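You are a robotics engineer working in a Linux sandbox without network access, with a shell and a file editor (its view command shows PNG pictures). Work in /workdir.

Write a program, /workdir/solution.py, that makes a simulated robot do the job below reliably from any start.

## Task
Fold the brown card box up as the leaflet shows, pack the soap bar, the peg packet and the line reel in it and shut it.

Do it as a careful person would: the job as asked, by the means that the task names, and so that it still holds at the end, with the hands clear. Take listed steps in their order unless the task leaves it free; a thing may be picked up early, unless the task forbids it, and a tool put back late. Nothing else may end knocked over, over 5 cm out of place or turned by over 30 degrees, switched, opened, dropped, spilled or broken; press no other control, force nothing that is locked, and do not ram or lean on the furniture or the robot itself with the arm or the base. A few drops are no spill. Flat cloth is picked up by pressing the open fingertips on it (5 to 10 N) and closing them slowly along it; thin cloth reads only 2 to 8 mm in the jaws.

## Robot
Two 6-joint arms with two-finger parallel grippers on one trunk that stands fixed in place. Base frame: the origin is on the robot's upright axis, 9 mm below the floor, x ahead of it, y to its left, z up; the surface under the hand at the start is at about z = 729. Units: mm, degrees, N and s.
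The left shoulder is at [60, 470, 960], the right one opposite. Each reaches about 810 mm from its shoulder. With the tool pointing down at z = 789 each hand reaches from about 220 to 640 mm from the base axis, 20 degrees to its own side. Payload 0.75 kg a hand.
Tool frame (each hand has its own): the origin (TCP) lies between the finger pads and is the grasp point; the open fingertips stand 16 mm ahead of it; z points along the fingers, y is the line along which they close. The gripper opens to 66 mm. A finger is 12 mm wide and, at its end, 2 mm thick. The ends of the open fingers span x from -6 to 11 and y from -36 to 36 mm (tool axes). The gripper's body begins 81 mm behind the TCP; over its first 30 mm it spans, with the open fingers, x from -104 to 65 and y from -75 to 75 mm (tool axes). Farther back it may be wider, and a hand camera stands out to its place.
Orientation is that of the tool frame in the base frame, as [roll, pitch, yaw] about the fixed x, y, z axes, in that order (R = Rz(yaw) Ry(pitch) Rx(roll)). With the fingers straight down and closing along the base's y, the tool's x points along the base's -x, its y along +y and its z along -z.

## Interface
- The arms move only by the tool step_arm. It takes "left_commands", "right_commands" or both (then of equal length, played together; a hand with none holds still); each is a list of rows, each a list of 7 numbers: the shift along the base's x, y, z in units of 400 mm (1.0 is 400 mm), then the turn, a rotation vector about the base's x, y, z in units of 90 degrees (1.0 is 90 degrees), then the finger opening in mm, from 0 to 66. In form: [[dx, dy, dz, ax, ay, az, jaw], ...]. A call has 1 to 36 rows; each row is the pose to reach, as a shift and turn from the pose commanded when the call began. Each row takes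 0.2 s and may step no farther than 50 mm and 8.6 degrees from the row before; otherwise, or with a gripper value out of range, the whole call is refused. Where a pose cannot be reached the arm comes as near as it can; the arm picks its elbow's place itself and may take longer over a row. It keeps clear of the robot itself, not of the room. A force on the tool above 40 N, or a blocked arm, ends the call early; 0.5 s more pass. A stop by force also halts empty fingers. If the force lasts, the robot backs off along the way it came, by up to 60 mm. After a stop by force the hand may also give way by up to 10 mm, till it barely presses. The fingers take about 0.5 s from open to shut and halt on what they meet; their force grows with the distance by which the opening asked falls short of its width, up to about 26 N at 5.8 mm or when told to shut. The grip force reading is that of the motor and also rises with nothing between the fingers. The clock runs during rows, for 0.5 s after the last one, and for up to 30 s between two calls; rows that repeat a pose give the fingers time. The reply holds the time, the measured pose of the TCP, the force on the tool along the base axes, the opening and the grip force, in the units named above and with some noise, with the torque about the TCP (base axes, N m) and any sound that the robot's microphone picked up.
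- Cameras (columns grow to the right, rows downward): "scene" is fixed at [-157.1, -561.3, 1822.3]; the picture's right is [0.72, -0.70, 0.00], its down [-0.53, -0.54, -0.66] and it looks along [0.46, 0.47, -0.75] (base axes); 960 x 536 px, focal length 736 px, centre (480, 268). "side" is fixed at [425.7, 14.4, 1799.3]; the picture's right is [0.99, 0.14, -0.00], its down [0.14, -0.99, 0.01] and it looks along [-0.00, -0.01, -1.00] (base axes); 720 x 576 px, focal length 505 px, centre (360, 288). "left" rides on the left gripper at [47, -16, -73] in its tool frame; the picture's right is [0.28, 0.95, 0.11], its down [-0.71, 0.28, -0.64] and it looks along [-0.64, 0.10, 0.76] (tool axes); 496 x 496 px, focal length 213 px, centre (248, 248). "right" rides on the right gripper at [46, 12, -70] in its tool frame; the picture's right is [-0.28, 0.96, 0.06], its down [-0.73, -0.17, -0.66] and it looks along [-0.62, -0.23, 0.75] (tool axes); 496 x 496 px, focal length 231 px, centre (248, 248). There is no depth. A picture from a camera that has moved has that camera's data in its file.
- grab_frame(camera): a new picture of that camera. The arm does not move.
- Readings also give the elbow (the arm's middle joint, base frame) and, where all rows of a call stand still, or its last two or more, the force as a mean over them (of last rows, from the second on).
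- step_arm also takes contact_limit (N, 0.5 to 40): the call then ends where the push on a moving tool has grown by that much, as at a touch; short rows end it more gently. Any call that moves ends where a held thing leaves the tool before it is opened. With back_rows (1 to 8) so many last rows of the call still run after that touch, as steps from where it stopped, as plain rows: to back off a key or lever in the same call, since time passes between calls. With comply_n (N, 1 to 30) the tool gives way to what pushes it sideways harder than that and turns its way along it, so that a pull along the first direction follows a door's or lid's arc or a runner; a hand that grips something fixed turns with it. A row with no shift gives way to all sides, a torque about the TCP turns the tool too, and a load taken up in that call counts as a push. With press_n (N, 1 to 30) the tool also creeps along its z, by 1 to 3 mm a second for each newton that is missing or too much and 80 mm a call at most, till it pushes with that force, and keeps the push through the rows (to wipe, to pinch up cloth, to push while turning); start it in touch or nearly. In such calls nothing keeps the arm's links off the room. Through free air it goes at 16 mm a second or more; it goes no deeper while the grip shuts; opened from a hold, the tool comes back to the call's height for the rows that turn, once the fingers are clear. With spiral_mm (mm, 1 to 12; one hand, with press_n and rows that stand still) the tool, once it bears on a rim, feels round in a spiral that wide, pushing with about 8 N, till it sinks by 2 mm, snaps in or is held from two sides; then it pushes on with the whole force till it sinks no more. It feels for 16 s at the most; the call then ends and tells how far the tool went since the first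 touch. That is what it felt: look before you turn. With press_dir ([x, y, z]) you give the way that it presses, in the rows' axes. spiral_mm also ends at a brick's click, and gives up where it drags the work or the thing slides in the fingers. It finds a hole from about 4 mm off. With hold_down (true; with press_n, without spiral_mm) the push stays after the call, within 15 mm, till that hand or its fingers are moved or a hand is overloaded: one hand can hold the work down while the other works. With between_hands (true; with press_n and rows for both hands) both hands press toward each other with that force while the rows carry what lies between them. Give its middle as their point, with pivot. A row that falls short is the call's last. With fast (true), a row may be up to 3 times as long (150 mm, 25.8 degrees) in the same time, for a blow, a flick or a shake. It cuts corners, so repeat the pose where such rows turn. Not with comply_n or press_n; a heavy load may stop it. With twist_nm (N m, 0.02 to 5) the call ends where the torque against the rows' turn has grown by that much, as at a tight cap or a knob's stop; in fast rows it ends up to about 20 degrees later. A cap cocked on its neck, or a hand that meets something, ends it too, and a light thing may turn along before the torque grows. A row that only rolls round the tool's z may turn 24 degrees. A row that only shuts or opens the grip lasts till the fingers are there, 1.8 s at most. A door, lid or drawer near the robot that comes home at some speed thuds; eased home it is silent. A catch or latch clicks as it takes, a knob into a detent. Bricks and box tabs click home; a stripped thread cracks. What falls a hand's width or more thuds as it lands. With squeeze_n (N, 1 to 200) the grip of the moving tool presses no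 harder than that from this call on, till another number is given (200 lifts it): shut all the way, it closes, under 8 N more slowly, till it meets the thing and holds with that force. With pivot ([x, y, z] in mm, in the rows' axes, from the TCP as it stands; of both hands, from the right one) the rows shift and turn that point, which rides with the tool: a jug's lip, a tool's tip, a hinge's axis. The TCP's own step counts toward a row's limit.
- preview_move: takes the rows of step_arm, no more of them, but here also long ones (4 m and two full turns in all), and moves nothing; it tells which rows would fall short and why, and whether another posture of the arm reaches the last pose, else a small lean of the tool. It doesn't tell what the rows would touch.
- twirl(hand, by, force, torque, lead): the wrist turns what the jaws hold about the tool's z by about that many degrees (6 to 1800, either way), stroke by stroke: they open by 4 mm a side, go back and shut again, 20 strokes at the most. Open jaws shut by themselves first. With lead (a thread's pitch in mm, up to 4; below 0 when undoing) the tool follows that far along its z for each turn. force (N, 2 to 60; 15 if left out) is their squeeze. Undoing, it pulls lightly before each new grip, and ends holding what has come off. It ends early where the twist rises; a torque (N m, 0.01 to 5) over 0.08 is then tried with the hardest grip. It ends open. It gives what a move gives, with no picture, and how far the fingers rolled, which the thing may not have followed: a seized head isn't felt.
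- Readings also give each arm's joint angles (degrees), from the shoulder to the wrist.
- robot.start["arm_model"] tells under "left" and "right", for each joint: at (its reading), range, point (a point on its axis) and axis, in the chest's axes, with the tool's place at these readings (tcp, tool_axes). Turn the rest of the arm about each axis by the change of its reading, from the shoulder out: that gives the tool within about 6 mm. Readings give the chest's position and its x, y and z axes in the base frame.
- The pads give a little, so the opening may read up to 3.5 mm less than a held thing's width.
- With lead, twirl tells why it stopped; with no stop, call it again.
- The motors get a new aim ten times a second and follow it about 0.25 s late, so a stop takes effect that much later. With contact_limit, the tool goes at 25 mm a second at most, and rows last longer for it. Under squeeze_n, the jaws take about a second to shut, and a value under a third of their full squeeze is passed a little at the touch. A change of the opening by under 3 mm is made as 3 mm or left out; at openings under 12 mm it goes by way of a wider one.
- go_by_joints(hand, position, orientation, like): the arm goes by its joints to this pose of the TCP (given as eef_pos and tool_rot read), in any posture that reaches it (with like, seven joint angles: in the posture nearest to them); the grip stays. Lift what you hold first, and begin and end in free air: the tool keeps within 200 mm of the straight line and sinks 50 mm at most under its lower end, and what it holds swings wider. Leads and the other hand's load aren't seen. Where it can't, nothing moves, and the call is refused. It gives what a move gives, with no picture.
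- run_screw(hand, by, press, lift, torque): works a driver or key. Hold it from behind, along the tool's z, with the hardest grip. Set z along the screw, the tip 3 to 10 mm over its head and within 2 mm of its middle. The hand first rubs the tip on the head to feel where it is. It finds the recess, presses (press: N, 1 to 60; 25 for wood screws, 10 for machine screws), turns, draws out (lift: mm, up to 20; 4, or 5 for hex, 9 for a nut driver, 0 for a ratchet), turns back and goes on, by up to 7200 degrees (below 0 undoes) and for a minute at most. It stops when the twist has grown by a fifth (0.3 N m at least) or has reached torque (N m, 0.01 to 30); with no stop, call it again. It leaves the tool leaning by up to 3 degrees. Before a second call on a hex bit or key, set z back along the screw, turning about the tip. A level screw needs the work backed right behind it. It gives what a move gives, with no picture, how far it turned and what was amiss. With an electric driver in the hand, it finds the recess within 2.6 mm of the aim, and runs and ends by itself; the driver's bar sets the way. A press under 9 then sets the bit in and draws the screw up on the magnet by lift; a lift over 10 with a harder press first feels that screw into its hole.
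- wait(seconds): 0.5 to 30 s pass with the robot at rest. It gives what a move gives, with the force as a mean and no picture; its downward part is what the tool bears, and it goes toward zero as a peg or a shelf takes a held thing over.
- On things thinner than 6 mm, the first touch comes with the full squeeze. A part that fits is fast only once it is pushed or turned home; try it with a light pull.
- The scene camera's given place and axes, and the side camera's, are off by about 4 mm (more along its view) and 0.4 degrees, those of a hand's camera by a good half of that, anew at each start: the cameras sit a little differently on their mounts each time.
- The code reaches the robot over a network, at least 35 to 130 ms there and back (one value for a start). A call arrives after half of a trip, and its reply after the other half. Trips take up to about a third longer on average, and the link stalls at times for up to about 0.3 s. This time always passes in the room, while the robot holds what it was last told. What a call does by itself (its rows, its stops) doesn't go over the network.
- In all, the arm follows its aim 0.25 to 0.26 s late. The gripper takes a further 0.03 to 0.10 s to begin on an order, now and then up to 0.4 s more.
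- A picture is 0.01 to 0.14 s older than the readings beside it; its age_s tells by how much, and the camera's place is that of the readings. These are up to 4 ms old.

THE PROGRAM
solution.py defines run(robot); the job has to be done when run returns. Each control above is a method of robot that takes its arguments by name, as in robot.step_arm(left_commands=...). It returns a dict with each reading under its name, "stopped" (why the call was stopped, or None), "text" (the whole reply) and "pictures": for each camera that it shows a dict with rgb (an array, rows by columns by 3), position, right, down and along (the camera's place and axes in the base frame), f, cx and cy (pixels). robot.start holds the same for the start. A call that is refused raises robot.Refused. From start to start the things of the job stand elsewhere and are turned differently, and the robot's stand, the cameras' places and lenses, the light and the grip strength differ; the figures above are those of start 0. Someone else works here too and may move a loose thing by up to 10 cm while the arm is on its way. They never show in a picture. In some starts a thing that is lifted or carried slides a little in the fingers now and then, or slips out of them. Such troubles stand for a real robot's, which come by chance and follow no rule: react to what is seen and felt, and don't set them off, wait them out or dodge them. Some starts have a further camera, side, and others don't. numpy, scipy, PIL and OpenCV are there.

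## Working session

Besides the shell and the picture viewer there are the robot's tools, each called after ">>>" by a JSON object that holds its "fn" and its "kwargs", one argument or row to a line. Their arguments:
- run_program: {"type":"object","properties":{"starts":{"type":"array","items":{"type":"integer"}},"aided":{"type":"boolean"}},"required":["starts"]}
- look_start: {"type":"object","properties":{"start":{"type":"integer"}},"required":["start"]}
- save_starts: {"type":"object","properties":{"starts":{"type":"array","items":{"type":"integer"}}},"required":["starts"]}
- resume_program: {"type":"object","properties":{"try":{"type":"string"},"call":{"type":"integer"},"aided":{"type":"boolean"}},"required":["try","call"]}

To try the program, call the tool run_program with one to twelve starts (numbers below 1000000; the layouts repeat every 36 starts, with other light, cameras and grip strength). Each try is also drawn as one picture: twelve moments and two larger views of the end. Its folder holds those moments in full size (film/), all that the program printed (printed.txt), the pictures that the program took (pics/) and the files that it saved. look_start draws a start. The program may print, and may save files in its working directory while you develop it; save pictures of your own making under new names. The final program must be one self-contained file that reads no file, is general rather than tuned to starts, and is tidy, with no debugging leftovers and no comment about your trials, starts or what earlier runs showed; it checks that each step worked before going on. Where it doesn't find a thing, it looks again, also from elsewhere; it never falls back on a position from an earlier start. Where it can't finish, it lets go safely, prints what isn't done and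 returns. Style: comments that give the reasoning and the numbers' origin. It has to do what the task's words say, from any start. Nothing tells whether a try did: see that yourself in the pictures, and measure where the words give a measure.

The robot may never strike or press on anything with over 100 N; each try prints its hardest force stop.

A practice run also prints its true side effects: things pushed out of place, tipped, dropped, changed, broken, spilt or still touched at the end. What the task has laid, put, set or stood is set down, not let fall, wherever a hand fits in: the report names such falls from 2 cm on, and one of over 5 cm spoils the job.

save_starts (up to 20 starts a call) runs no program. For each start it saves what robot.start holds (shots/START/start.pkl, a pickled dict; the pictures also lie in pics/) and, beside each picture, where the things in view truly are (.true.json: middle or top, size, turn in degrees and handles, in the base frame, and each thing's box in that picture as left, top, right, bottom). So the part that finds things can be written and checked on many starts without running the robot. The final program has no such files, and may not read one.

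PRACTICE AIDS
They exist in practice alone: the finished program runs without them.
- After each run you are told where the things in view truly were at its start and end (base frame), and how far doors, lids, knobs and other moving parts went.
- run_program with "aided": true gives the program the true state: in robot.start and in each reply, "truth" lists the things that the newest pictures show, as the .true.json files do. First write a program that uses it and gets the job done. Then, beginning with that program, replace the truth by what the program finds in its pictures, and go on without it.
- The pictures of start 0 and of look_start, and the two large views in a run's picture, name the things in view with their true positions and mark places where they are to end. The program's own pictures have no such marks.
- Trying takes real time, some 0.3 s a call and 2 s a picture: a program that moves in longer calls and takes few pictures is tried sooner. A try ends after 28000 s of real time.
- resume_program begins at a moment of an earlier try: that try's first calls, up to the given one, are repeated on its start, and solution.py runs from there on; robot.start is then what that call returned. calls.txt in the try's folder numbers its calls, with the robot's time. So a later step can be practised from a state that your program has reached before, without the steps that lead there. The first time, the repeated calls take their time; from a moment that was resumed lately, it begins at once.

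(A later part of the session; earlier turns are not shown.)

>>> {"fn": "run_program", "kwargs": {
  "starts": [721,760,798,840,885,929,966,1004,1041,1078,1080,1127]
}}

```text
start 721: the program ran to its end; ended at 1924 s after 990 calls; force stops 2, the hardest at 49 N; side effects: none; picture: runs/129_start721/film.png
truly, at the start (base frame, mm): brown card box middle [383.0, 275.0, 712.0], turned 31.0 degrees; soap bar middle [397.0, -5.0, 725.0], turned 52.0 degrees; brown card box inside top [383.0, 276.0, 713.0], turned 31.0 degrees; peg packet middle [440.0, -62.0, 726.0], turned 53.0 degrees; line reel middle [451.0, -173.0, 726.0], turned -112.0 degrees; brown card box left side middle [278.0, 212.0, 712.0], turned to 0.0 degrees (shut 90.0, open 0.0); brown card box front wall middle [442.0, 176.0, 712.0], turned to -0.0 degrees (shut 90.0, open 0.0); brown card box left front ear middle [337.0, 113.0, 712.0], turned to -0.0 degrees (shut 90.0, open 0.0); brown card box wall top middle [457.0, 151.0, 712.0], turned to -0.0 degrees (shut 90.0, open 0.0); brown card box inner wall middle [471.0, 127.0, 712.0], turned to -0.0 degrees (shut 90.0, open 0.0); brown card box back wall middle [325.0, 373.0, 712.0], turned to -0.0 degrees (shut 90.0, open 0.0); brown card box left back ear middle [220.0, 310.0, 712.0], turned to 0.0 degrees (shut 90.0, open 0.0); small white tray middle [430.0, -88.0, 717.0], turned -158.0 degrees; brown card box right side middle [488.0, 337.0, 712.0], turned to -0.0 degrees (shut 90.0, open 0.0); brown card box right front ear middle [547.0, 238.0, 712.0], turned to -0.0 degrees (shut 90.0, open 0.0); brown card box right back ear middle [430.0, 435.0, 712.0], turned to 0.0 degrees (shut 90.0, open 0.0)
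truly, at the end (base frame, mm): brown card box middle [339.0, 161.0, 712.0], turned 5.0 degrees; soap bar middle [305.0, 136.0, 724.0], turned 4.0 degrees; brown card box inside top [339.0, 163.0, 713.0], turned 5.0 degrees; peg packet middle [336.0, 208.0, 725.0], turned 5.0 degrees; line reel middle [385.0, 143.0, 725.0], turned -101.0 degrees; brown card box back wall middle [332.0, 251.0, 738.0], turned to 87.6 degrees (shut 90.0, open 0.0); brown card box right back ear middle [400.0, 252.0, 738.0], turned to 89.5 degrees (shut 90.0, open 0.0); brown card box left back ear middle [265.0, 242.0, 738.0], turned to 89.5 degrees (shut 90.0, open 0.0); brown card box lid middle [339.0, 168.0, 762.0], turned to 93.1 degrees (shut 90.0, open 0.0); brown card box right lid wing middle [429.0, 172.0, 742.0], turned to 93.6 degrees (shut 90.0, open 0.0); brown card box left lid wing middle [249.0, 158.0, 742.0], turned to 95.3 degrees (shut 90.0, open 0.0); brown card box right side middle [435.0, 169.0, 738.0], turned to 89.9 degrees (shut 90.0, open 0.0); brown card box left side middle [243.0, 154.0, 738.0], turned to 89.9 degrees (shut 90.0, open 0.0); card box leaflet middle [718.0, 343.0, 843.0], turned -82.0 degrees; brown card box wall top middle [346.0, 75.0, 763.0], turned to 91.4 degrees (shut 90.0, open 0.0); brown card box lid flap middle [345.0, 84.0, 740.0], turned to 86.6 degrees (shut 90.0, open 0.0)
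truly, parts that move: brown card box left side turns from 90 (shut) to 0 (open) degrees: 0 at the start, 0 to 148.1 on the way, 89.9 at the end; brown card box front wall turns from 90 (shut) to 0 (open) degrees: -0 at the start, -0.1 to 90.6 on the way, 89.4 at the end; brown card box left front ear turns from 90 (shut) to 0 (open) degrees: -0 at the start, -27.9 to 143.9 on the way, 89.6 at the end; brown card box wall top turns from 90 (shut) to 0 (open) degrees: -0 at the start, -0 to 140.4 on the way, 91.4 at the end; brown card box inner wall turns from 90 (shut) to 0 (open) degrees: -0 at the start, -1.1 to 109 on the way, 87.8 at the end; brown card box back wall turns from 90 (shut) to 0 (open) degrees: -0 at the start, -0.8 to 90.5 on the way, 87.6 at the end; brown card box left back ear turns from 90 (shut) to 0 (open) degrees: 0 at the start, -28 to 145.7 on the way, 89.5 at the end; brown card box right side turns from 90 (shut) to 0 (open) degrees: -0 at the start, -0 to 148 on the way, 89.9 at the end
The box is folded, packed and shut.

start 760: the program ran to its end; ended at 1899 s after 1001 calls; force stops 3, the hardest at 41 N; side effects: none; picture: runs/129_start760/film.png
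truly, at the start (base frame, mm): brown card box middle [383.0, 296.0, 724.0], turned -21.0 degrees; soap bar middle [451.0, 3.0, 737.0], turned -14.0 degrees; brown card box inside top [384.0, 297.0, 725.0], turned -21.0 degrees; peg packet middle [443.0, -103.0, 737.0], turned -51.0 degrees; line reel middle [423.0, -172.0, 737.0], turned 88.0 degrees; brown card box back wall middle [423.0, 403.0, 724.0], turned to -0.0 degrees (shut 90.0, open 0.0); brown card box right side middle [497.0, 253.0, 724.0], turned to 0.0 degrees (shut 90.0, open 0.0); brown card box front wall middle [343.0, 188.0, 724.0], turned to -0.0 degrees (shut 90.0, open 0.0); brown card box left side middle [269.0, 339.0, 724.0], turned to 0.0 degrees (shut 90.0, open 0.0); small white tray middle [429.0, -103.0, 729.0], turned 176.0 degrees; brown card box wall top middle [332.0, 161.0, 724.0], turned to -0.0 degrees (shut 90.0, open 0.0); brown card box right back ear middle [537.0, 360.0, 724.0], turned to 0.0 degrees (shut 90.0, open 0.0); brown card box right front ear middle [457.0, 145.0, 724.0], turned to -0.0 degrees (shut 90.0, open 0.0); brown card box left back ear middle [309.0, 446.0, 724.0], turned to 0.0 degrees (shut 90.0, open 0.0); brown card box left front ear middle [228.0, 231.0, 724.0], turned to -0.0 degrees (shut 90.0, open 0.0); brown card box inner wall middle [322.0, 135.0, 724.0], turned to -0.0 degrees (shut 90.0, open 0.0)
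truly, at the end (base frame, mm): brown card box middle [349.0, 151.0, 724.0], turned 5.0 degrees; soap bar middle [315.0, 128.0, 737.0], turned 5.0 degrees; brown card box inside top [349.0, 153.0, 725.0], turned 5.0 degrees; brown card box back wall middle [341.0, 240.0, 749.0], turned to 89.2 degrees (shut 90.0, open 0.0); brown card box right back ear middle [409.0, 243.0, 750.0], turned to 89.6 degrees (shut 90.0, open 0.0); brown card box lid middle [349.0, 157.0, 772.0], turned to 93.0 degrees (shut 90.0, open 0.0); brown card box right lid wing middle [438.0, 162.0, 752.0], turned to 98.7 degrees (shut 90.0, open 0.0); brown card box left lid wing middle [259.0, 146.0, 752.0], turned to 93.7 degrees (shut 90.0, open 0.0); brown card box right side middle [446.0, 160.0, 749.0], turned to 89.5 degrees (shut 90.0, open 0.0); brown card box left side middle [253.0, 142.0, 749.0], turned to 89.5 degrees (shut 90.0, open 0.0); brown card box wall top middle [357.0, 65.0, 775.0], turned to 91.3 degrees (shut 90.0, open 0.0); brown card box lid flap middle [357.0, 73.0, 747.0], turned to 87.0 degrees (shut 90.0, open 0.0); brown card box inner wall middle [357.0, 69.0, 750.0], turned to 87.9 degrees (shut 90.0, open 0.0)
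truly, parts that move: brown card box back wall turns from 90 (shut) to 0 (open) degrees: -0 at the start, -0.8 to 90.5 on the way, 89.2 at the end; brown card box right side turns from 90 (shut) to 0 (open) degrees: 0 at the start, 0 to 148 on the way, 89.5 at the end; brown card box front wall turns from 90 (shut) to 0 (open) degrees: -0 at the start, -0.5 to 90.7 on the way, 89.4 at the end; brown card box left side turns from 90 (shut) to 0 (open) degrees: 0 at the start, 0 to 146.7 on the way, 89.5 at the end; brown card box wall top turns from 90 (shut) to 0 (open) degrees: -0 at the start, -0 to 142 on the way, 91.3 at the end; brown card box right back ear turns from 90 (shut) to 0 (open) degrees: 0 at the start, -27.8 to 143.2 on the way, 89.6 at the end; brown card box right front ear turns from 90 (shut) to 0 (open) degrees: -0 at the start, -27.8 to 137.9 on the way, 89.6 at the end; brown card box left back ear turns from 90 (shut) to 0 (open) degrees: 0 at the start, -27.9 to 146.1 on the way, 89.5 at the end
The box is folded, packed and shut.

start 798: the program ran to its end; ended at 1836 s after 961 calls; force stops 1, the hardest at 40 N; side effects: none; picture: runs/129_start798/film.png
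truly, at the start (base frame, mm): brown card box middle [458.0, 217.0, 713.0], turned -5.0 degrees; soap bar middle [306.0, -36.0, 727.0], turned 67.0 degrees; brown card box inside top [458.0, 219.0, 715.0], turned -5.0 degrees; peg packet middle [376.0, -94.0, 727.0], turned 62.0 degrees; line reel middle [452.0, -196.0, 726.0], turned -44.0 degrees; small white tray middle [388.0, -113.0, 718.0], turned -129.0 degrees; brown card box left side middle [337.0, 227.0, 713.0], turned to 0.0 degrees (shut 90.0, open 0.0); brown card box left front ear middle [327.0, 113.0, 713.0], turned to -0.0 degrees (shut 90.0, open 0.0); brown card box front wall middle [449.0, 103.0, 713.0], turned to -0.0 degrees (shut 90.0, open 0.0); brown card box left back ear middle [346.0, 341.0, 713.0], turned to 0.0 degrees (shut 90.0, open 0.0); brown card box wall top middle [446.0, 74.0, 713.0], turned to -0.0 degrees (shut 90.0, open 0.0); brown card box back wall middle [468.0, 332.0, 713.0], turned to -0.0 degrees (shut 90.0, open 0.0); brown card box inner wall middle [444.0, 46.0, 713.0], turned to -0.0 degrees (shut 90.0, open 0.0); brown card box right side middle [580.0, 207.0, 713.0], turned to 0.0 degrees (shut 90.0, open 0.0); brown card box right front ear middle [570.0, 93.0, 713.0], turned to -0.0 degrees (shut 90.0, open 0.0); brown card box left lid wing middle [365.0, 453.0, 713.0], turned to 0.0 degrees (shut 90.0, open 0.0)
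truly, at the end (base frame, mm): brown card box middle [346.0, 146.0, 713.0], turned 4.0 degrees; soap bar middle [317.0, 127.0, 726.0], turned 3.0 degrees; brown card box inside top [346.0, 148.0, 715.0], turned 4.0 degrees; peg packet middle [340.0, 194.0, 726.0], turned 4.0 degrees; line reel middle [395.0, 131.0, 725.0], turned -40.0 degrees; brown card box back wall middle [340.0, 236.0, 739.0], turned to 87.4 degrees (shut 90.0, open 0.0); brown card box left back ear middle [273.0, 227.0, 739.0], turned to 89.5 degrees (shut 90.0, open 0.0); brown card box lid middle [346.0, 153.0, 767.0], turned to 90.4 degrees (shut 90.0, open 0.0); brown card box right lid wing middle [435.0, 155.0, 748.0], turned to 99.2 degrees (shut 90.0, open 0.0); brown card box left lid wing middle [257.0, 143.0, 748.0], turned to 97.3 degrees (shut 90.0, open 0.0); brown card box right side middle [442.0, 152.0, 739.0], turned to 90.1 degrees (shut 90.0, open 0.0); brown card box left side middle [250.0, 139.0, 739.0], turned to 90.1 degrees (shut 90.0, open 0.0); small white tray middle [390.0, -116.0, 718.0], turned -129.0 degrees
truly, parts that move: brown card box left side turns from 90 (shut) to 0 (open) degrees: 0 at the start, 0 to 148.1 on the way, 90.1 at the end; brown card box left front ear turns from 90 (shut) to 0 (open) degrees: -0 at the start, -27.8 to 146.5 on the way, 89.6 at the end; brown card box front wall turns from 90 (shut) to 0 (open) degrees: -0 at the start, -0.4 to 90.6 on the way, 89.4 at the end; brown card box left back ear turns from 90 (shut) to 0 (open) degrees: 0 at the start, -28 to 146.2 on the way, 89.5 at the end; brown card box wall top turns from 90 (shut) to 0 (open) degrees: -0 at the start, -0 to 139.3 on the way, 89.9 at the end; brown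 card box back wall turns from 90 (shut) to 0 (open) degrees: -0 at the start, -1.1 to 90.5 on the way, 87.4 at the end; brown card box inner wall turns from 90 (shut) to 0 (open) degrees: -0 at the start, -1 to 106.7 on the way, 89.3 at the end; brown card box right side turns from 90 (shut) to 0 (open) degrees: 0 at the start, 0 to 148.2 on the way, 90.1 at the end
The box is folded, packed and shut.

start 840: the program ran to its end; ended at 1725 s after 925 calls; force stops 0; side effects: none; picture: runs/129_start840/film.png
truly, at the start (base frame, mm): brown card box middle [441.0, 279.0, 718.0], turned -12.0 degrees; soap bar middle [430.0, -14.0, 731.0], turned 132.0 degrees; brown card box inside top [442.0, 281.0, 720.0], turned -12.0 degrees; peg packet middle [413.0, -103.0, 731.0], turned 170.0 degrees; line reel middle [427.0, -182.0, 732.0], turned -142.0 degrees; small white tray middle [419.0, -96.0, 723.0], turned 173.0 degrees; brown card box front wall middle [417.0, 167.0, 718.0], turned to -0.0 degrees (shut 90.0, open 0.0); brown card box left side middle [322.0, 305.0, 718.0], turned to 0.0 degrees (shut 90.0, open 0.0); brown card box left front ear middle [298.0, 192.0, 718.0], turned to -0.0 degrees (shut 90.0, open 0.0); brown card box wall top middle [411.0, 139.0, 718.0], turned to -0.0 degrees (shut 90.0, open 0.0); brown card box inner wall middle [406.0, 111.0, 718.0], turned to -0.0 degrees (shut 90.0, open 0.0); brown card box back wall middle [465.0, 392.0, 718.0], turned to -0.0 degrees (shut 90.0, open 0.0); brown card box right side middle [561.0, 254.0, 718.0], turned to 0.0 degrees (shut 90.0, open 0.0); brown card box left back ear middle [346.0, 417.0, 718.0], turned to 0.0 degrees (shut 90.0, open 0.0); brown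 card box right front ear middle [537.0, 141.0, 718.0], turned to -0.0 degrees (shut 90.0, open 0.0); brown card box right back ear middle [584.0, 366.0, 718.0], turned to 0.0 degrees (shut 90.0, open 0.0)
truly, at the end (base frame, mm): brown card box middle [345.0, 164.0, 718.0], turned 4.0 degrees; soap bar middle [310.0, 139.0, 730.0], turned 4.0 degrees; brown card box inside top [345.0, 166.0, 720.0], turned 4.0 degrees; line reel middle [395.0, 140.0, 731.0], turned -110.0 degrees; brown card box back wall middle [339.0, 254.0, 744.0], turned to 87.6 degrees (shut 90.0, open 0.0); brown card box right back ear middle [407.0, 255.0, 744.0], turned to 89.4 degrees (shut 90.0, open 0.0); brown card box left back ear middle [272.0, 245.0, 744.0], turned to 89.5 degrees (shut 90.0, open 0.0); brown card box lid middle [345.0, 171.0, 769.0], turned to 92.3 degrees (shut 90.0, open 0.0); brown card box right lid wing middle [434.0, 174.0, 750.0], turned to 98.2 degrees (shut 90.0, open 0.0); brown card box left lid wing middle [255.0, 162.0, 749.0], turned to 94.7 degrees (shut 90.0, open 0.0); brown card box right side middle [442.0, 171.0, 744.0], turned to 89.4 degrees (shut 90.0, open 0.0); brown card box left side middle [249.0, 157.0, 744.0], turned to 90.3 degrees (shut 90.0, open 0.0); brown card box wall top middle [351.0, 78.0, 769.0], turned to 92.0 degrees (shut 90.0, open 0.0); brown card box lid flap middle [351.0, 87.0, 748.0], turned to 87.3 degrees (shut 90.0, open 0.0); brown card box inner wall middle [351.0, 82.0, 744.0], turned to 87.2 degrees (shut 90.0, open 0.0)
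truly, parts that move: brown card box front wall turns from 90 (shut) to 0 (open) degrees: -0 at the start, -0.1 to 90.6 on the way, 89.4 at the end; brown card box left side turns from 90 (shut) to 0 (open) degrees: 0 at the start, 0 to 148.4 on the way, 90.3 at the end; brown card box left front ear turns from 90 (shut) to 0 (open) degrees: -0 at the start, -28.5 to 145.9 on the way, 89.6 at the end; brown card box wall top turns from 90 (shut) to 0 (open) degrees: -0 at the start, -0 to 137.7 on the way, 92 at the end; brown card box inner wall turns from 90 (shut) to 0 (open) degrees: -0 at the start, -1.2 to 107.3 on the way, 87.2 at the end; brown card box back wall turns from 90 (shut) to 0 (open) degrees: -0 at the start, -0.9 to 90.5 on the way, 87.6 at the end; brown card box right side turns from 90 (shut) to 0 (open) degrees: 0 at the start, 0 to 147.1 on the way, 89.4 at the end; brown card box left back ear turns from 90 (shut) to 0 (open) degrees: 0 at the start, -29 to 145.7 on the way, 89.5 at the end
The box is folded, packed and shut.

start 885: the program ran to its end; ended at 2006 s after 1059 calls; force stops 1, the hardest at 40 N; side effects: none; picture: runs/129_start885/film.png
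truly, at the start (base frame, mm): brown card box middle [398.0, 237.0, 727.0], turned -16.0 degrees; soap bar middle [348.0, -221.0, 740.0], turned -65.0 degrees; brown card box inside top [399.0, 238.0, 728.0], turned -16.0 degrees; peg packet middle [328.0, -105.0, 740.0], turned -22.0 degrees; line reel middle [366.0, -26.0, 741.0], turned -124.0 degrees; brown card box back wall middle [431.0, 347.0, 727.0], turned to -0.0 degrees (shut 90.0, open 0.0); small white tray middle [338.0, -129.0, 732.0], turned -6.0 degrees; brown card box right back ear middle [547.0, 312.0, 727.0], turned to 0.0 degrees (shut 90.0, open 0.0); brown card box left back ear middle [313.0, 381.0, 727.0], turned to 0.0 degrees (shut 90.0, open 0.0); brown card box lid middle [461.0, 452.0, 727.0], turned to 0.0 degrees (shut 90.0, open 0.0); brown card box right side middle [515.0, 202.0, 727.0], turned to 0.0 degrees (shut 90.0, open 0.0); brown card box left side middle [281.0, 271.0, 727.0], turned to 0.0 degrees (shut 90.0, open 0.0); brown card box inner wall middle [350.0, 72.0, 727.0], turned to -0.0 degrees (shut 90.0, open 0.0); brown card box right lid wing middle [570.0, 424.0, 727.0], turned to 0.0 degrees (shut 90.0, open 0.0); brown card box left lid wing middle [355.0, 487.0, 727.0], turned to 0.0 degrees (shut 90.0, open 0.0); brown card box wall top middle [358.0, 99.0, 727.0], turned to -0.0 degrees (shut 90.0, open 0.0)
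truly, at the end (base frame, mm): brown card box middle [346.0, 144.0, 727.0], turned 4.0 degrees; soap bar middle [310.0, 120.0, 739.0], turned 3.0 degrees; brown card box inside top [346.0, 146.0, 728.0], turned 4.0 degrees; peg packet middle [339.0, 187.0, 739.0], turned 6.0 degrees; line reel middle [395.0, 123.0, 740.0], turned -155.0 degrees; brown card box back wall middle [339.0, 234.0, 753.0], turned to 87.6 degrees (shut 90.0, open 0.0); brown card box right back ear middle [408.0, 235.0, 753.0], turned to 89.4 degrees (shut 90.0, open 0.0); brown card box left back ear middle [272.0, 225.0, 753.0], turned to 89.4 degrees (shut 90.0, open 0.0); brown card box lid middle [345.0, 151.0, 777.0], turned to 92.8 degrees (shut 90.0, open 0.0); brown card box right lid wing middle [436.0, 155.0, 757.0], turned to 93.6 degrees (shut 90.0, open 0.0); brown card box left lid wing middle [255.0, 142.0, 757.0], turned to 93.7 degrees (shut 90.0, open 0.0); brown card box right side middle [442.0, 151.0, 753.0], turned to 89.4 degrees (shut 90.0, open 0.0); brown card box left side middle [249.0, 137.0, 753.0], turned to 89.5 degrees (shut 90.0, open 0.0); small white tray middle [331.0, -146.0, 732.0], turned -5.0 degrees
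truly, parts that move: brown card box back wall turns from 90 (shut) to 0 (open) degrees: -0 at the start, -0.9 to 90.5 on the way, 87.6 at the end; brown card box right back ear turns from 90 (shut) to 0 (open) degrees: 0 at the start, -27.8 to 143.3 on the way, 89.4 at the end; brown card box left back ear turns from 90 (shut) to 0 (open) degrees: 0 at the start, -28.7 to 143.8 on the way, 89.4 at the end; brown card box lid turns from 90 (shut) to 0 (open) degrees: 0 at the start, -1.7 to 92.8 on the way, 92.8 at the end; brown card box right side turns from 90 (shut) to 0 (open) degrees: 0 at the start, 0 to 147.9 on the way, 89.4 at the end; brown card box left side turns from 90 (shut) to 0 (open) degrees: 0 at the start, 0 to 147 on the way, 89.5 at the end; brown card box inner wall turns from 90 (shut) to 0 (open) degrees: -0 at the start, -1.3 to 107.8 on the way, 88.6 at the end; brown card box right lid wing turns from 90 (shut) to 0 (open) degrees: 0 at the start, 0 to 157.6 on the way, 93.6 at the end
The box is folded, packed and shut.

start 929: the program ran to its end; ended at 2160 s after 1118 calls; force stops 3, the hardest at 50 N; side effects: none; picture: runs/129_start929/film.png
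truly, at the start (base frame, mm): brown card box middle [369.0, 87.0, 728.0], turned -23.0 degrees; soap bar middle [423.0, -172.0, 741.0], turned 7.0 degrees; brown card box inside top [370.0, 89.0, 730.0], turned -23.0 degrees; peg packet middle [511.0, -148.0, 741.0], turned 105.0 degrees; line reel middle [572.0, -143.0, 742.0], turned -98.0 degrees; brown card box left side middle [257.0, 135.0, 728.0], turned to 0.0 degrees (shut 90.0, open 0.0); brown card box back wall middle [414.0, 193.0, 728.0], turned to -0.0 degrees (shut 90.0, open 0.0); brown card box front wall middle [325.0, -19.0, 728.0], turned to -0.0 degrees (shut 90.0, open 0.0); brown card box inner wall middle [302.0, -71.0, 728.0], turned to -0.0 degrees (shut 90.0, open 0.0); brown card box left back ear middle [301.0, 240.0, 728.0], turned to 0.0 degrees (shut 90.0, open 0.0); brown card box left front ear middle [212.0, 29.0, 728.0], turned to -0.0 degrees (shut 90.0, open 0.0); brown card box wall top middle [313.0, -45.0, 728.0], turned to -0.0 degrees (shut 90.0, open 0.0); brown card box right side middle [482.0, 39.0, 728.0], turned to 0.0 degrees (shut 90.0, open 0.0); brown card box right front ear middle [437.0, -66.0, 728.0], turned to -0.0 degrees (shut 90.0, open 0.0); brown card box right back ear middle [526.0, 145.0, 728.0], turned to 0.0 degrees (shut 90.0, open 0.0); small white tray middle [507.0, -160.0, 733.0], turned -72.0 degrees
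truly, at the end (base frame, mm): brown card box middle [346.0, 107.0, 728.0], turned 5.0 degrees; soap bar middle [314.0, 85.0, 740.0], turned 4.0 degrees; brown card box inside top [346.0, 109.0, 730.0], turned 5.0 degrees; peg packet middle [341.0, 153.0, 740.0], turned 6.0 degrees; line reel middle [394.0, 90.0, 741.0], turned -113.0 degrees; brown card box back wall middle [339.0, 196.0, 754.0], turned to 89.3 degrees (shut 90.0, open 0.0); brown card box left back ear middle [271.0, 187.0, 754.0], turned to 89.6 degrees (shut 90.0, open 0.0); blue t-shirt middle [451.0, 789.0, 757.0], its own corners (two of the hem, then the upper outer ends) [[471.0, 712.0, 728.0], [449.0, 781.0, 728.0], [539.0, 855.0, 728.0], [386.0, 721.0, 728.0]], the middle of its top edge [458.0, 875.0, 732.0], 20% lying open; brown card box lid middle [346.0, 113.0, 778.0], turned to 91.5 degrees (shut 90.0, open 0.0); brown card box right lid wing middle [435.0, 117.0, 758.0], turned to 96.4 degrees (shut 90.0, open 0.0); small white tray middle [509.0, -161.0, 733.0], turned -72.0 degrees; brown card box right side middle [443.0, 116.0, 754.0], turned to 89.3 degrees (shut 90.0, open 0.0); brown card box left lid wing middle [256.0, 102.0, 758.0], turned to 95.3 degrees (shut 90.0, open 0.0); brown card box left side middle [250.0, 99.0, 754.0], turned to 89.3 degrees (shut 90.0, open 0.0)
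truly, parts that move: brown card box left side turns from 90 (shut) to 0 (open) degrees: 0 at the start, 0 to 148 on the way, 89.3 at the end; brown card box back wall turns from 90 (shut) to 0 (open) degrees: -0 at the start, -1.1 to 90.5 on the way, 89.3 at the end; brown card box front wall turns from 90 (shut) to 0 (open) degrees: -0 at the start, -0.1 to 90.9 on the way, 89.4 at the end; brown card box inner wall turns from 90 (shut) to 0 (open) degrees: -0 at the start, -1.2 to 107.6 on the way, 88.1 at the end; brown card box left back ear turns from 90 (shut) to 0 (open) degrees: 0 at the start, -33.3 to 141.9 on the way, 89.6 at the end; brown card box left front ear turns from 90 (shut) to 0 (open) degrees: -0 at the start, -33.4 to 144 on the way, 89.6 at the end; brown card box wall top turns from 90 (shut) to 0 (open) degrees: -0 at the start, -0 to 139.7 on the way, 91.1 at the end; brown card box right side turns from 90 (shut) to 0 (open) degrees: 0 at the start, 0 to 148.4 on the way, 89.3 at the end
The box is folded, packed and shut.

start 966: the program ran to its end; ended at 1996 s after 1038 calls; force stops 2, the hardest at 40 N; side effects: none; picture: runs/129_start966/film.png
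truly, at the start (base frame, mm): brown card box middle [283.0, 244.0, 726.0], turned -2.0 degrees; soap bar middle [551.0, 16.0, 739.0], turned 150.0 degrees; brown card box inside top [283.0, 245.0, 727.0], turned -2.0 degrees; peg packet middle [484.0, -33.0, 738.0], turned -31.0 degrees; line reel middle [400.0, -69.0, 740.0], turned 153.0 degrees; small white tray middle [483.0, -41.0, 731.0], turned 122.0 degrees; card box leaflet middle [647.0, 416.0, 857.0], turned -72.0 degrees; brown card box right back ear middle [408.0, 354.0, 726.0], turned to 0.0 degrees (shut 90.0, open 0.0); brown card box inner wall middle [278.0, 72.0, 726.0], turned to -0.0 degrees (shut 90.0, open 0.0); brown card box wall top middle [279.0, 100.0, 726.0], turned to -0.0 degrees (shut 90.0, open 0.0); brown card box right side middle [405.0, 240.0, 726.0], turned to 0.0 degrees (shut 90.0, open 0.0); brown card box right lid wing middle [402.0, 468.0, 726.0], turned to 0.0 degrees (shut 90.0, open 0.0); brown card box right front ear middle [402.0, 125.0, 726.0], turned to -0.0 degrees (shut 90.0, open 0.0); brown card box front wall middle [280.0, 129.0, 726.0], turned to -0.0 degrees (shut 90.0, open 0.0); brown card box back wall middle [287.0, 358.0, 726.0], turned to -0.0 degrees (shut 90.0, open 0.0); brown card box lid middle [290.0, 468.0, 726.0], turned to 0.0 degrees (shut 90.0, open 0.0)
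truly, at the end (base frame, mm): brown card box middle [365.0, 133.0, 726.0], turned 4.0 degrees; soap bar middle [336.0, 110.0, 738.0], turned -176.0 degrees; brown card box inside top [365.0, 135.0, 727.0], turned 4.0 degrees; peg packet middle [366.0, 176.0, 738.0], turned 3.0 degrees; line reel middle [414.0, 114.0, 739.0], turned 37.0 degrees; brown card box back wall middle [359.0, 223.0, 752.0], turned to 88.3 degrees (shut 90.0, open 0.0); brown card box left back ear middle [291.0, 214.0, 752.0], turned to 89.5 degrees (shut 90.0, open 0.0); card box leaflet middle [651.0, 417.0, 857.0], turned -73.0 degrees; brown card box lid middle [365.0, 139.0, 777.0], turned to 91.6 degrees (shut 90.0, open 0.0); brown card box left lid wing middle [276.0, 129.0, 757.0], turned to 97.7 degrees (shut 90.0, open 0.0); brown card box right lid wing middle [455.0, 143.0, 757.0], turned to 96.9 degrees (shut 90.0, open 0.0); brown card box left side middle [269.0, 126.0, 752.0], turned to 89.2 degrees (shut 90.0, open 0.0); brown card box right side middle [462.0, 140.0, 752.0], turned to 89.3 degrees (shut 90.0, open 0.0)
truly, parts that move: brown card box right back ear turns from 90 (shut) to 0 (open) degrees: 0 at the start, -33.3 to 143 on the way, 89.5 at the end; brown card box inner wall turns from 90 (shut) to 0 (open) degrees: -0 at the start, -1.2 to 109.2 on the way, 88.8 at the end; brown card box wall top turns from 90 (shut) to 0 (open) degrees: -0 at the start, -0.1 to 140 on the way, 90.4 at the end; brown card box right side turns from 90 (shut) to 0 (open) degrees: 0 at the start, 0 to 149.4 on the way, 89.3 at the end; brown card box right lid wing turns from 90 (shut) to 0 (open) degrees: 0 at the start, 0 to 162.4 on the way, 96.9 at the end; brown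 card box right front ear turns from 90 (shut) to 0 (open) degrees: -0 at the start, -32.8 to 138.1 on the way, 89.6 at the end; brown card box front wall turns from 90 (shut) to 0 (open) degrees: -0 at the start, -1.3 to 90.6 on the way, 89.4 at the end; brown card box back wall turns from 90 (shut) to 0 (open) degrees: -0 at the start, -0.9 to 90.5 on the way, 88.3 at the end
The box is folded, packed and shut.

start 1004: the program ran to its end; ended at 1911 s after 1022 calls; force stops 1, the hardest at 40 N; side effects: none; picture: runs/129_start1004/film.png
truly, at the start (base frame, mm): brown card box middle [377.0, 124.0, 721.0], turned -19.0 degrees; soap bar middle [358.0, -221.0, 734.0], turned 121.0 degrees; brown card box inside top [377.0, 125.0, 722.0], turned -19.0 degrees; peg packet middle [431.0, -158.0, 734.0], turned 113.0 degrees; line reel middle [509.0, -129.0, 734.0], turned 72.0 degrees; brown card box inner wall middle [321.0, -39.0, 721.0], turned to -0.0 degrees (shut 90.0, open 0.0); brown card box left side middle [261.0, 164.0, 721.0], turned to 0.0 degrees (shut 90.0, open 0.0); small white tray middle [437.0, -165.0, 726.0], turned -63.0 degrees; brown card box front wall middle [339.0, 15.0, 721.0], turned to -0.0 degrees (shut 90.0, open 0.0); brown card box wall top middle [330.0, -12.0, 721.0], turned to -0.0 degrees (shut 90.0, open 0.0); brown card box left front ear middle [224.0, 55.0, 721.0], turned to -0.0 degrees (shut 90.0, open 0.0); brown card box back wall middle [414.0, 232.0, 721.0], turned to -0.0 degrees (shut 90.0, open 0.0); brown card box left back ear middle [298.0, 272.0, 721.0], turned to 0.0 degrees (shut 90.0, open 0.0); brown card box right side middle [492.0, 84.0, 721.0], turned to 0.0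 degrees (shut 90.0, open 0.0); brown card box right front ear middle [455.0, -24.0, 721.0], turned to -0.0 degrees (shut 90.0, open 0.0); brown card box right back ear middle [529.0, 192.0, 721.0], turned to 0.0 degrees (shut 90.0, open 0.0)
truly, at the end (base frame, mm): brown card box middle [343.0, 82.0, 721.0], turned -1.0 degrees; soap bar middle [308.0, 62.0, 733.0], turned 179.0 degrees; brown card box inside top [344.0, 84.0, 722.0], turned -1.0 degrees; peg packet middle [341.0, 129.0, 733.0], turned 179.0 degrees; line reel middle [388.0, 60.0, 733.0], turned 97.0 degrees; brown card box back wall middle [346.0, 172.0, 746.0], turned to 88.0 degrees (shut 90.0, open 0.0); brown card box left back ear middle [278.0, 170.0, 746.0], turned to 89.5 degrees (shut 90.0, open 0.0); small white tray middle [437.0, -165.0, 726.0], turned -63.0 degrees; blue t-shirt middle [434.0, 802.0, 751.0], its own corners (two of the hem, then the upper outer ends) [[453.0, 725.0, 721.0], [431.0, 795.0, 720.0], [522.0, 868.0, 720.0], [368.0, 736.0, 720.0]], the middle of its top edge [442.0, 888.0, 724.0], 20% lying open; brown card box lid middle [344.0, 89.0, 770.0], turned to 93.1 degrees (shut 90.0, open 0.0); card box leaflet middle [706.0, 332.0, 852.0], turned -85.0 degrees; brown card box left lid wing middle [254.0, 88.0, 750.0], turned to 97.8 degrees (shut 90.0, open 0.0); brown card box left side middle [247.0, 85.0, 746.0], turned to 89.9 degrees (shut 90.0, open 0.0); brown card box right lid wing middle [433.0, 84.0, 750.0], turned to 98.8 degrees (shut 90.0, open 0.0)
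truly, parts that move: brown card box inner wall turns from 90 (shut) to 0 (open) degrees: -0 at the start, -1.2 to 109.1 on the way, 88.6 at the end; brown card box left side turns from 90 (shut) to 0 (open) degrees: 0 at the start, 0 to 148.4 on the way, 89.9 at the end; brown card box front wall turns from 90 (shut) to 0 (open) degrees: -0 at the start, -0.1 to 90.5 on the way, 89.4 at the end; brown card box wall top turns from 90 (shut) to 0 (open) degrees: -0 at the start, -0 to 138.7 on the way, 90.6 at the end; brown card box left front ear turns from 90 (shut) to 0 (open) degrees: -0 at the start, -28.8 to 146.3 on the way, 89.6 at the end; brown card box back wall turns from 90 (shut) to 0 (open) degrees: -0 at the start, -1 to 90.5 on the way, 88 at the end; brown card box left back ear turns from 90 (shut) to 0 (open) degrees: 0 at the start, -29.3 to 146.2 on the way, 89.5 at the end; brown card box right side turns from 90 (shut) to 0 (open) degrees: 0 at the start, 0 to 148.1 on the way, 89.7 at the end
The box is folded, packed and shut.

start 1041: the program ran to its end; ended at 1901 s after 985 calls; force stops 1, the hardest at 42 N; side effects: none; picture: runs/129_start1041/film.png
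truly, at the start (base frame, mm): brown card box middle [349.0, -1.0, 712.0], turned -5.0 degrees; soap bar middle [439.0, -317.0, 725.0], turned 147.0 degrees; brown card box inside top [350.0, 1.0, 714.0], turned -5.0 degrees; peg packet middle [366.0, -296.0, 726.0], turned -111.0 degrees; line reel middle [281.0, -301.0, 726.0], turned -143.0 degrees; small white tray middle [354.0, -301.0, 718.0], turned 90.0 degrees; brown card box inner wall middle [333.0, -172.0, 712.0], turned to -0.0 degrees (shut 90.0, open 0.0); brown card box wall top middle [336.0, -144.0, 712.0], turned to -0.0 degrees (shut 90.0, open 0.0); brown card box left side middle [228.0, 11.0, 712.0], turned to 0.0 degrees (shut 90.0, open 0.0); brown card box front wall middle [339.0, -115.0, 712.0], turned to -0.0 degrees (shut 90.0, open 0.0); brown card box right front ear middle [460.0, -126.0, 712.0], turned to -0.0 degrees (shut 90.0, open 0.0); brown card box left back ear middle [239.0, 124.0, 712.0], turned to 0.0 degrees (shut 90.0, open 0.0); brown card box back wall middle [360.0, 114.0, 712.0], turned to -0.0 degrees (shut 90.0, open 0.0); brown card box left front ear middle [217.0, -104.0, 712.0], turned to -0.0 degrees (shut 90.0, open 0.0); brown card box right side middle [471.0, -12.0, 712.0], turned to 0.0 degrees (shut 90.0, open 0.0); brown card box right back ear middle [482.0, 102.0, 712.0], turned to 0.0 degrees (shut 90.0, open 0.0)
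truly, at the end (base frame, mm): brown card box middle [342.0, 85.0, 712.0], turned -1.0 degrees; soap bar middle [307.0, 67.0, 724.0], turned 179.0 degrees; brown card box inside top [342.0, 87.0, 714.0], turned -1.0 degrees; peg packet middle [341.0, 133.0, 725.0], turned 178.0 degrees; line reel middle [391.0, 64.0, 725.0], turned -169.0 degrees; small white tray middle [354.0, -301.0, 718.0], turned 90.0 degrees; brown card box back wall middle [344.0, 176.0, 738.0], turned to 87.6 degrees (shut 90.0, open 0.0); brown card box left back ear middle [276.0, 173.0, 738.0], turned to 89.4 degrees (shut 90.0, open 0.0); blue t-shirt middle [655.0, 613.0, 742.0], its own corners (two of the hem, then the upper outer ends) [[642.0, 535.0, 712.0], [650.0, 607.0, 712.0], [762.0, 640.0, 712.0], [568.0, 577.0, 712.0]], the middle of its top edge [695.0, 690.0, 716.0], 20% lying open; brown card box lid middle [342.0, 92.0, 763.0], turned to 92.5 degrees (shut 90.0, open 0.0); brown card box left lid wing middle [253.0, 91.0, 743.0], turned to 98.3 degrees (shut 90.0, open 0.0); brown card box left side middle [245.0, 87.0, 738.0], turned to 89.5 degrees (shut 90.0, open 0.0); brown card box right lid wing middle [431.0, 87.0, 743.0], turned to 98.2 degrees (shut 90.0, open 0.0)
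truly, parts that move: brown card box inner wall turns from 90 (shut) to 0 (open) degrees: -0 at the start, -1 to 108.3 on the way, 88.9 at the end; brown card box wall top turns from 90 (shut) to 0 (open) degrees: -0 at the start, -0 to 142.2 on the way, 90.3 at the end; brown card box left side turns from 90 (shut) to 0 (open) degrees: 0 at the start, 0 to 148.4 on the way, 89.5 at the end; brown card box front wall turns from 90 (shut) to 0 (open) degrees: -0 at the start, -0.6 to 90.5 on the way, 89.4 at the end; brown card box right front ear turns from 90 (shut) to 0 (open) degrees: -0 at the start, -31 to 139.2 on the way, 89.6 at the end; brown card box left back ear turns from 90 (shut) to 0 (open) degrees: 0 at the start, -29 to 143.2 on the way, 89.4 at the end; brown card box back wall turns from 90 (shut) to 0 (open) degrees: -0 at the start, -0.9 to 90.5 on the way, 87.6 at the end; brown card box left front ear turns from 90 (shut) to 0 (open) degrees: -0 at the start, -28.6 to 145.1 on the way, 89.6 at the end
The box is folded, packed and shut.

start 1078: the program ran to its end; ended at 1935 s after 1002 calls; force stops 0; side effects: none; picture: runs/129_start1078/film.png
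truly, at the start (base frame, mm): brown card box middle [270.0, 252.0, 724.0], turned -6.0 degrees; soap bar middle [375.0, -169.0, 738.0], turned 126.0 degrees; brown card box inside top [270.0, 254.0, 726.0], turned -6.0 degrees; peg packet middle [439.0, -115.0, 738.0], turned 153.0 degrees; line reel middle [522.0, -23.0, 738.0], turned 83.0 degrees; brown card box right side middle [391.0, 239.0, 724.0], turned to 0.0 degrees (shut 90.0, open 0.0); brown card box right back ear middle [403.0, 353.0, 724.0], turned to 0.0 degrees (shut 90.0, open 0.0); brown card box right front ear middle [379.0, 125.0, 724.0], turned to -0.0 degrees (shut 90.0, open 0.0); brown card box back wall middle [282.0, 366.0, 724.0], turned to -0.0 degrees (shut 90.0, open 0.0); brown card box front wall middle [258.0, 138.0, 724.0], turned to -0.0 degrees (shut 90.0, open 0.0); brown card box inner wall middle [252.0, 81.0, 724.0], turned to -0.0 degrees (shut 90.0, open 0.0); small white tray middle [453.0, -104.0, 729.0], turned -56.0 degrees; brown card box wall top middle [255.0, 109.0, 724.0], turned to -0.0 degrees (shut 90.0, open 0.0); brown card box right lid wing middle [405.0, 467.0, 724.0], turned to 0.0 degrees (shut 90.0, open 0.0); brown card box left side middle [148.0, 265.0, 724.0], turned to 0.0 degrees (shut 90.0, open 0.0); brown card box lid middle [293.0, 475.0, 724.0], turned to 0.0 degrees (shut 90.0, open 0.0)
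truly, at the end (base frame, mm): brown card box middle [361.0, 86.0, 724.0], turned 4.0 degrees; soap bar middle [329.0, 63.0, 738.0], turned -175.0 degrees; brown card box inside top [361.0, 88.0, 726.0], turned 4.0 degrees; peg packet middle [358.0, 133.0, 738.0], turned -174.0 degrees; line reel middle [411.0, 70.0, 737.0], turned 117.0 degrees; brown card box back wall middle [354.0, 176.0, 750.0], turned to 87.6 degrees (shut 90.0, open 0.0); brown card box left back ear middle [286.0, 167.0, 750.0], turned to 89.5 degrees (shut 90.0, open 0.0); brown card box lid middle [360.0, 93.0, 773.0], turned to 93.7 degrees (shut 90.0, open 0.0); brown card box left lid wing middle [270.0, 83.0, 753.0], turned to 93.3 degrees (shut 90.0, open 0.0); blue t-shirt middle [459.0, 835.0, 755.0], its own corners (two of the hem, then the upper outer ends) [[471.0, 756.0, 724.0], [456.0, 827.0, 724.0], [552.0, 893.0, 724.0], [388.0, 773.0, 724.0]], the middle of its top edge [474.0, 920.0, 728.0], 20% lying open; brown card box right lid wing middle [450.0, 97.0, 753.0], turned to 97.0 degrees (shut 90.0, open 0.0); brown card box left side middle [265.0, 79.0, 750.0], turned to 89.8 degrees (shut 90.0, open 0.0); brown card box right side middle [457.0, 94.0, 750.0], turned to 89.8 degrees (shut 90.0, open 0.0)
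truly, parts that move: brown card box right side turns from 90 (shut) to 0 (open) degrees: 0 at the start, 0 to 147.9 on the way, 89.8 at the end; brown card box right back ear turns from 90 (shut) to 0 (open) degrees: 0 at the start, -27.8 to 141.2 on the way, 89.5 at the end; brown card box right front ear turns from 90 (shut) to 0 (open) degrees: -0 at the start, -27.8 to 141.1 on the way, 89.6 at the end; brown card box back wall turns from 90 (shut) to 0 (open) degrees: -0 at the start, -1.3 to 90.5 on the way, 87.6 at the end; brown card box front wall turns from 90 (shut) to 0 (open) degrees: -0 at the start, -0.8 to 90.6 on the way, 89.5 at the end; brown card box inner wall turns from 90 (shut) to 0 (open) degrees: -0 at the start, -1.4 to 108.2 on the way, 84.3 at the end; brown card box wall top turns from 90 (shut) to 0 (open) degrees: -0 at the start, -0 to 138.8 on the way, 94.8 at the end; brown card box right lid wing turns from 90 (shut) to 0 (open) degrees: 0 at the start, 0 to 162.2 on the way, 97 at the end
The box is folded, packed and shut.

start 1080: the program ran to its end; ended at 1934 s after 983 calls; force stops 0; side effects: none; picture: runs/129_start1080/film.png
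truly, at the start (base frame, mm): brown card box middle [376.0, 127.0, 730.0], turned -3.0 degrees; soap bar middle [622.0, -166.0, 744.0], turned -173.0 degrees; brown card box inside top [376.0, 129.0, 732.0], turned -3.0 degrees; peg packet middle [516.0, -214.0, 744.0], turned -70.0 degrees; line reel middle [418.0, -233.0, 745.0], turned 117.0 degrees; brown card box front wall middle [370.0, 12.0, 730.0], turned to -0.0 degrees (shut 90.0, open 0.0); brown card box left side middle [254.0, 133.0, 730.0], turned to 0.0 degrees (shut 90.0, open 0.0); brown card box wall top middle [369.0, -17.0, 730.0], turned to -0.0 degrees (shut 90.0, open 0.0); brown card box left front ear middle [248.0, 18.0, 730.0], turned to -0.0 degrees (shut 90.0, open 0.0); brown card box inner wall middle [367.0, -45.0, 730.0], turned to -0.0 degrees (shut 90.0, open 0.0); small white tray middle [526.0, -216.0, 735.0], turned 102.0 degrees; brown card box right side middle [498.0, 121.0, 730.0], turned to 0.0 degrees (shut 90.0, open 0.0); brown card box back wall middle [381.0, 242.0, 730.0], turned to -0.0 degrees (shut 90.0, open 0.0); brown card box right front ear middle [492.0, 6.0, 730.0], turned to -0.0 degrees (shut 90.0, open 0.0); brown card box left back ear middle [259.0, 247.0, 730.0], turned to 0.0 degrees (shut 90.0, open 0.0); brown card box right back ear middle [503.0, 235.0, 730.0], turned to 0.0 degrees (shut 90.0, open 0.0)
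truly, at the end (base frame, mm): brown card box middle [362.0, 92.0, 730.0], turned 5.0 degrees; soap bar middle [332.0, 66.0, 744.0], turned -174.0 degrees; brown card box inside top [362.0, 94.0, 732.0], turned 5.0 degrees; line reel middle [413.0, 76.0, 744.0], turned 102.0 degrees; blue t-shirt middle [455.0, 725.0, 761.0], its own corners (two of the hem, then the upper outer ends) [[473.0, 648.0, 730.0], [453.0, 719.0, 730.0], [546.0, 789.0, 730.0], [387.0, 656.0, 730.0]], the middle of its top edge [466.0, 813.0, 734.0], 20% lying open; brown card box back wall middle [354.0, 181.0, 756.0], turned to 89.1 degrees (shut 90.0, open 0.0); small white tray middle [526.0, -216.0, 735.0], turned 102.0 degrees; brown card box lid middle [361.0, 98.0, 780.0], turned to 91.7 degrees (shut 90.0, open 0.0); brown card box right lid wing middle [451.0, 103.0, 761.0], turned to 96.7 degrees (shut 90.0, open 0.0); brown card box left lid wing middle [271.0, 86.0, 761.0], turned to 93.9 degrees (shut 90.0, open 0.0); brown card box right side middle [458.0, 101.0, 756.0], turned to 89.3 degrees (shut 90.0, open 0.0); brown card box left side middle [265.0, 83.0, 756.0], turned to 89.3 degrees (shut 90.0, open 0.0); card box leaflet middle [702.0, 252.0, 862.0], turned -83.0 degrees
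truly, parts that move: brown card box front wall turns from 90 (shut) to 0 (open) degrees: -0 at the start, -0.5 to 90.5 on the way, 89.4 at the end; brown card box left side turns from 90 (shut) to 0 (open) degrees: 0 at the start, 0 to 149.2 on the way, 89.3 at the end; brown card box wall top turns from 90 (shut) to 0 (open) degrees: -0 at the start, -0 to 128.3 on the way, 90.7 at the end; brown card box left front ear turns from 90 (shut) to 0 (open) degrees: -0 at the start, -38.2 to 144.8 on the way, 89.6 at the end; brown card box inner wall turns from 90 (shut) to 0 (open) degrees: -0 at the start, -0.3 to 107 on the way, 88.5 at the end; brown card box right side turns from 90 (shut) to 0 (open) degrees: 0 at the start, 0 to 147.4 on the way, 89.3 at the end; brown card box back wall turns from 90 (shut) to 0 (open) degrees: -0 at the start, -1.1 to 90.5 on the way, 89.1 at the end; brown card box right front ear turns from 90 (shut) to 0 (open) degrees: -0 at the start, -26.8 to 133.8 on the way, 89.6 at the end
The box is folded, packed and shut.

start 1127: the program ran to its end; ended at 2053 s after 1049 calls; force stops 1, the hardest at 42 N; side effects: none; picture: runs/129_start1127/film.png
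truly, at the start (base frame, mm): brown card box middle [386.0, 85.0, 715.0], turned -14.0 degrees; soap bar middle [515.0, -292.0, 728.0], turned 105.0 degrees; brown card box inside top [386.0, 86.0, 716.0], turned -14.0 degrees; peg packet middle [575.0, -214.0, 728.0], turned 175.0 degrees; line reel middle [617.0, -136.0, 727.0], turned -38.0 degrees; brown card box left side middle [267.0, 115.0, 715.0], turned to 0.0 degrees (shut 90.0, open 0.0); brown card box back wall middle [414.0, 196.0, 715.0], turned to -0.0 degrees (shut 90.0, open 0.0); brown card box front wall middle [357.0, -27.0, 715.0], turned to -0.0 degrees (shut 90.0, open 0.0); brown card box left back ear middle [296.0, 225.0, 715.0], turned to 0.0 degrees (shut 90.0, open 0.0); brown card box left front ear middle [239.0, 3.0, 715.0], turned to -0.0 degrees (shut 90.0, open 0.0); brown card box wall top middle [350.0, -55.0, 715.0], turned to -0.0 degrees (shut 90.0, open 0.0); brown card box right side middle [504.0, 54.0, 715.0], turned to 0.0 degrees (shut 90.0, open 0.0); brown card box inner wall middle [343.0, -82.0, 715.0], turned to -0.0 degrees (shut 90.0, open 0.0); small white tray middle [567.0, -215.0, 720.0], turned -45.0 degrees; brown card box right back ear middle [532.0, 165.0, 715.0], turned to 0.0 degrees (shut 90.0, open 0.0); brown card box right front ear middle [476.0, -57.0, 715.0], turned to -0.0 degrees (shut 90.0, open 0.0)
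truly, at the end (base frame, mm): brown card box middle [346.0, 87.0, 715.0], turned 0.0 degrees; soap bar middle [312.0, 66.0, 728.0], turned 179.0 degrees; brown card box inside top [346.0, 89.0, 716.0], turned 0.0 degrees; peg packet middle [344.0, 134.0, 727.0], turned 180.0 degrees; line reel middle [393.0, 63.0, 727.0], turned -57.0 degrees; brown card box back wall middle [347.0, 177.0, 741.0], turned to 89.1 degrees (shut 90.0, open 0.0); brown card box left back ear middle [279.0, 173.0, 741.0], turned to 89.5 degrees (shut 90.0, open 0.0); brown card box lid middle [346.0, 93.0, 765.0], turned to 91.6 degrees (shut 90.0, open 0.0); small white tray middle [567.0, -215.0, 720.0], turned -45.0 degrees; brown card box left lid wing middle [257.0, 90.0, 745.0], turned to 97.4 degrees (shut 90.0, open 0.0); brown card box left side middle [249.0, 88.0, 741.0], turned to 89.4 degrees (shut 90.0, open 0.0); brown card box right lid wing middle [436.0, 89.0, 745.0], turned to 97.9 degrees (shut 90.0, open 0.0)
truly, parts that move: brown card box left side turns from 90 (shut) to 0 (open) degrees: 0 at the start, 0 to 146.9 on the way, 89.4 at the end; brown card box back wall turns from 90 (shut) to 0 (open) degrees: -0 at the start, -1 to 90.5 on the way, 89.1 at the end; brown card box front wall turns from 90 (shut) to 0 (open) degrees: -0 at the start, -0.1 to 90.6 on the way, 89.4 at the end; brown card box left back ear turns from 90 (shut) to 0 (open) degrees: 0 at the start, -28.4 to 143.6 on the way, 89.5 at the end; brown card box left front ear turns from 90 (shut) to 0 (open) degrees: -0 at the start, -28.4 to 145 on the way, 89.6 at the end; brown card box wall top turns from 90 (shut) to 0 (open) degrees: -0 at the start, -0 to 140.5 on the way, 91.4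 at the end; brown card box right side turns from 90 (shut) to 0 (open) degrees: 0 at the start, 0 to 147.9 on the way, 89.3 at the end; brown card box inner wall turns from 90 (shut) to 0 (open) degrees: -0 at the start, -1.2 to 108.5 on the way, 87.8 at the end
The box is folded, packed and shut.
```

```bash
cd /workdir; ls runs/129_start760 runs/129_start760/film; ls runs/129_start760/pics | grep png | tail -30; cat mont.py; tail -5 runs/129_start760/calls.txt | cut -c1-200
```

```text
runs/129_start760:
calls.txt
film
film.png
pics
printed.txt
solution.py

runs/129_start760/film:
00_0s.png
01_145s.png
02_418s.png
03_592s.png
04_835s.png
05_1005s.png
06_1237s.png
07_1431s.png
08_1577s.png
09_1626s.png
10_1796s.png
11_1899s.png
885_left.png
886_scene.png
887_side.png
889_scene.png
890_side.png
892_left.png
904_left.png
906_left.png
908_left.png
909_scene.png
910_side.png
912_scene.png
915_right.png
931_left.png
945_left.png
947_left.png
949_left.png
950_scene.png
951_side.png
954_scene.png
957_right.png
973_left.png
987_left.png
989_left.png
991_left.png
992_scene.png
993_side.png
995_left.png
997_left.png
999_left.png
import sys
from PIL import Image, ImageDraw
def mont(files, out, cols, w, labels=None, crop=None):
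    ims=[]
    for i,f in enumerate(files):
        im=Image.open(f).convert('RGB') if isinstance(f,str) else f
        if crop: im=im.crop(crop)
        im=im.resize((w,int(im.height*w/im.width)),Image.LANCZOS)
        if labels: ImageDraw.Draw(im).text((3,3),str(labels[i]),fill=(255,255,0))
        ims.append(im)
    h=max(i.height for i in ims); rows=(len(ims)+cols-1)//cols
    M=Image.new('RGB',(w*cols,h*rows))
    for i,im in enumerate(ims): M.paste(im,((i%cols)*w,(i//cols)*h))
    M.save(out)
997 1893.4 s step_arm
998 1893.5 s grab_frame
999 1895.7 s step_arm
1000 1895.7 s grab_frame
1001 1898.9 s step_arm
```

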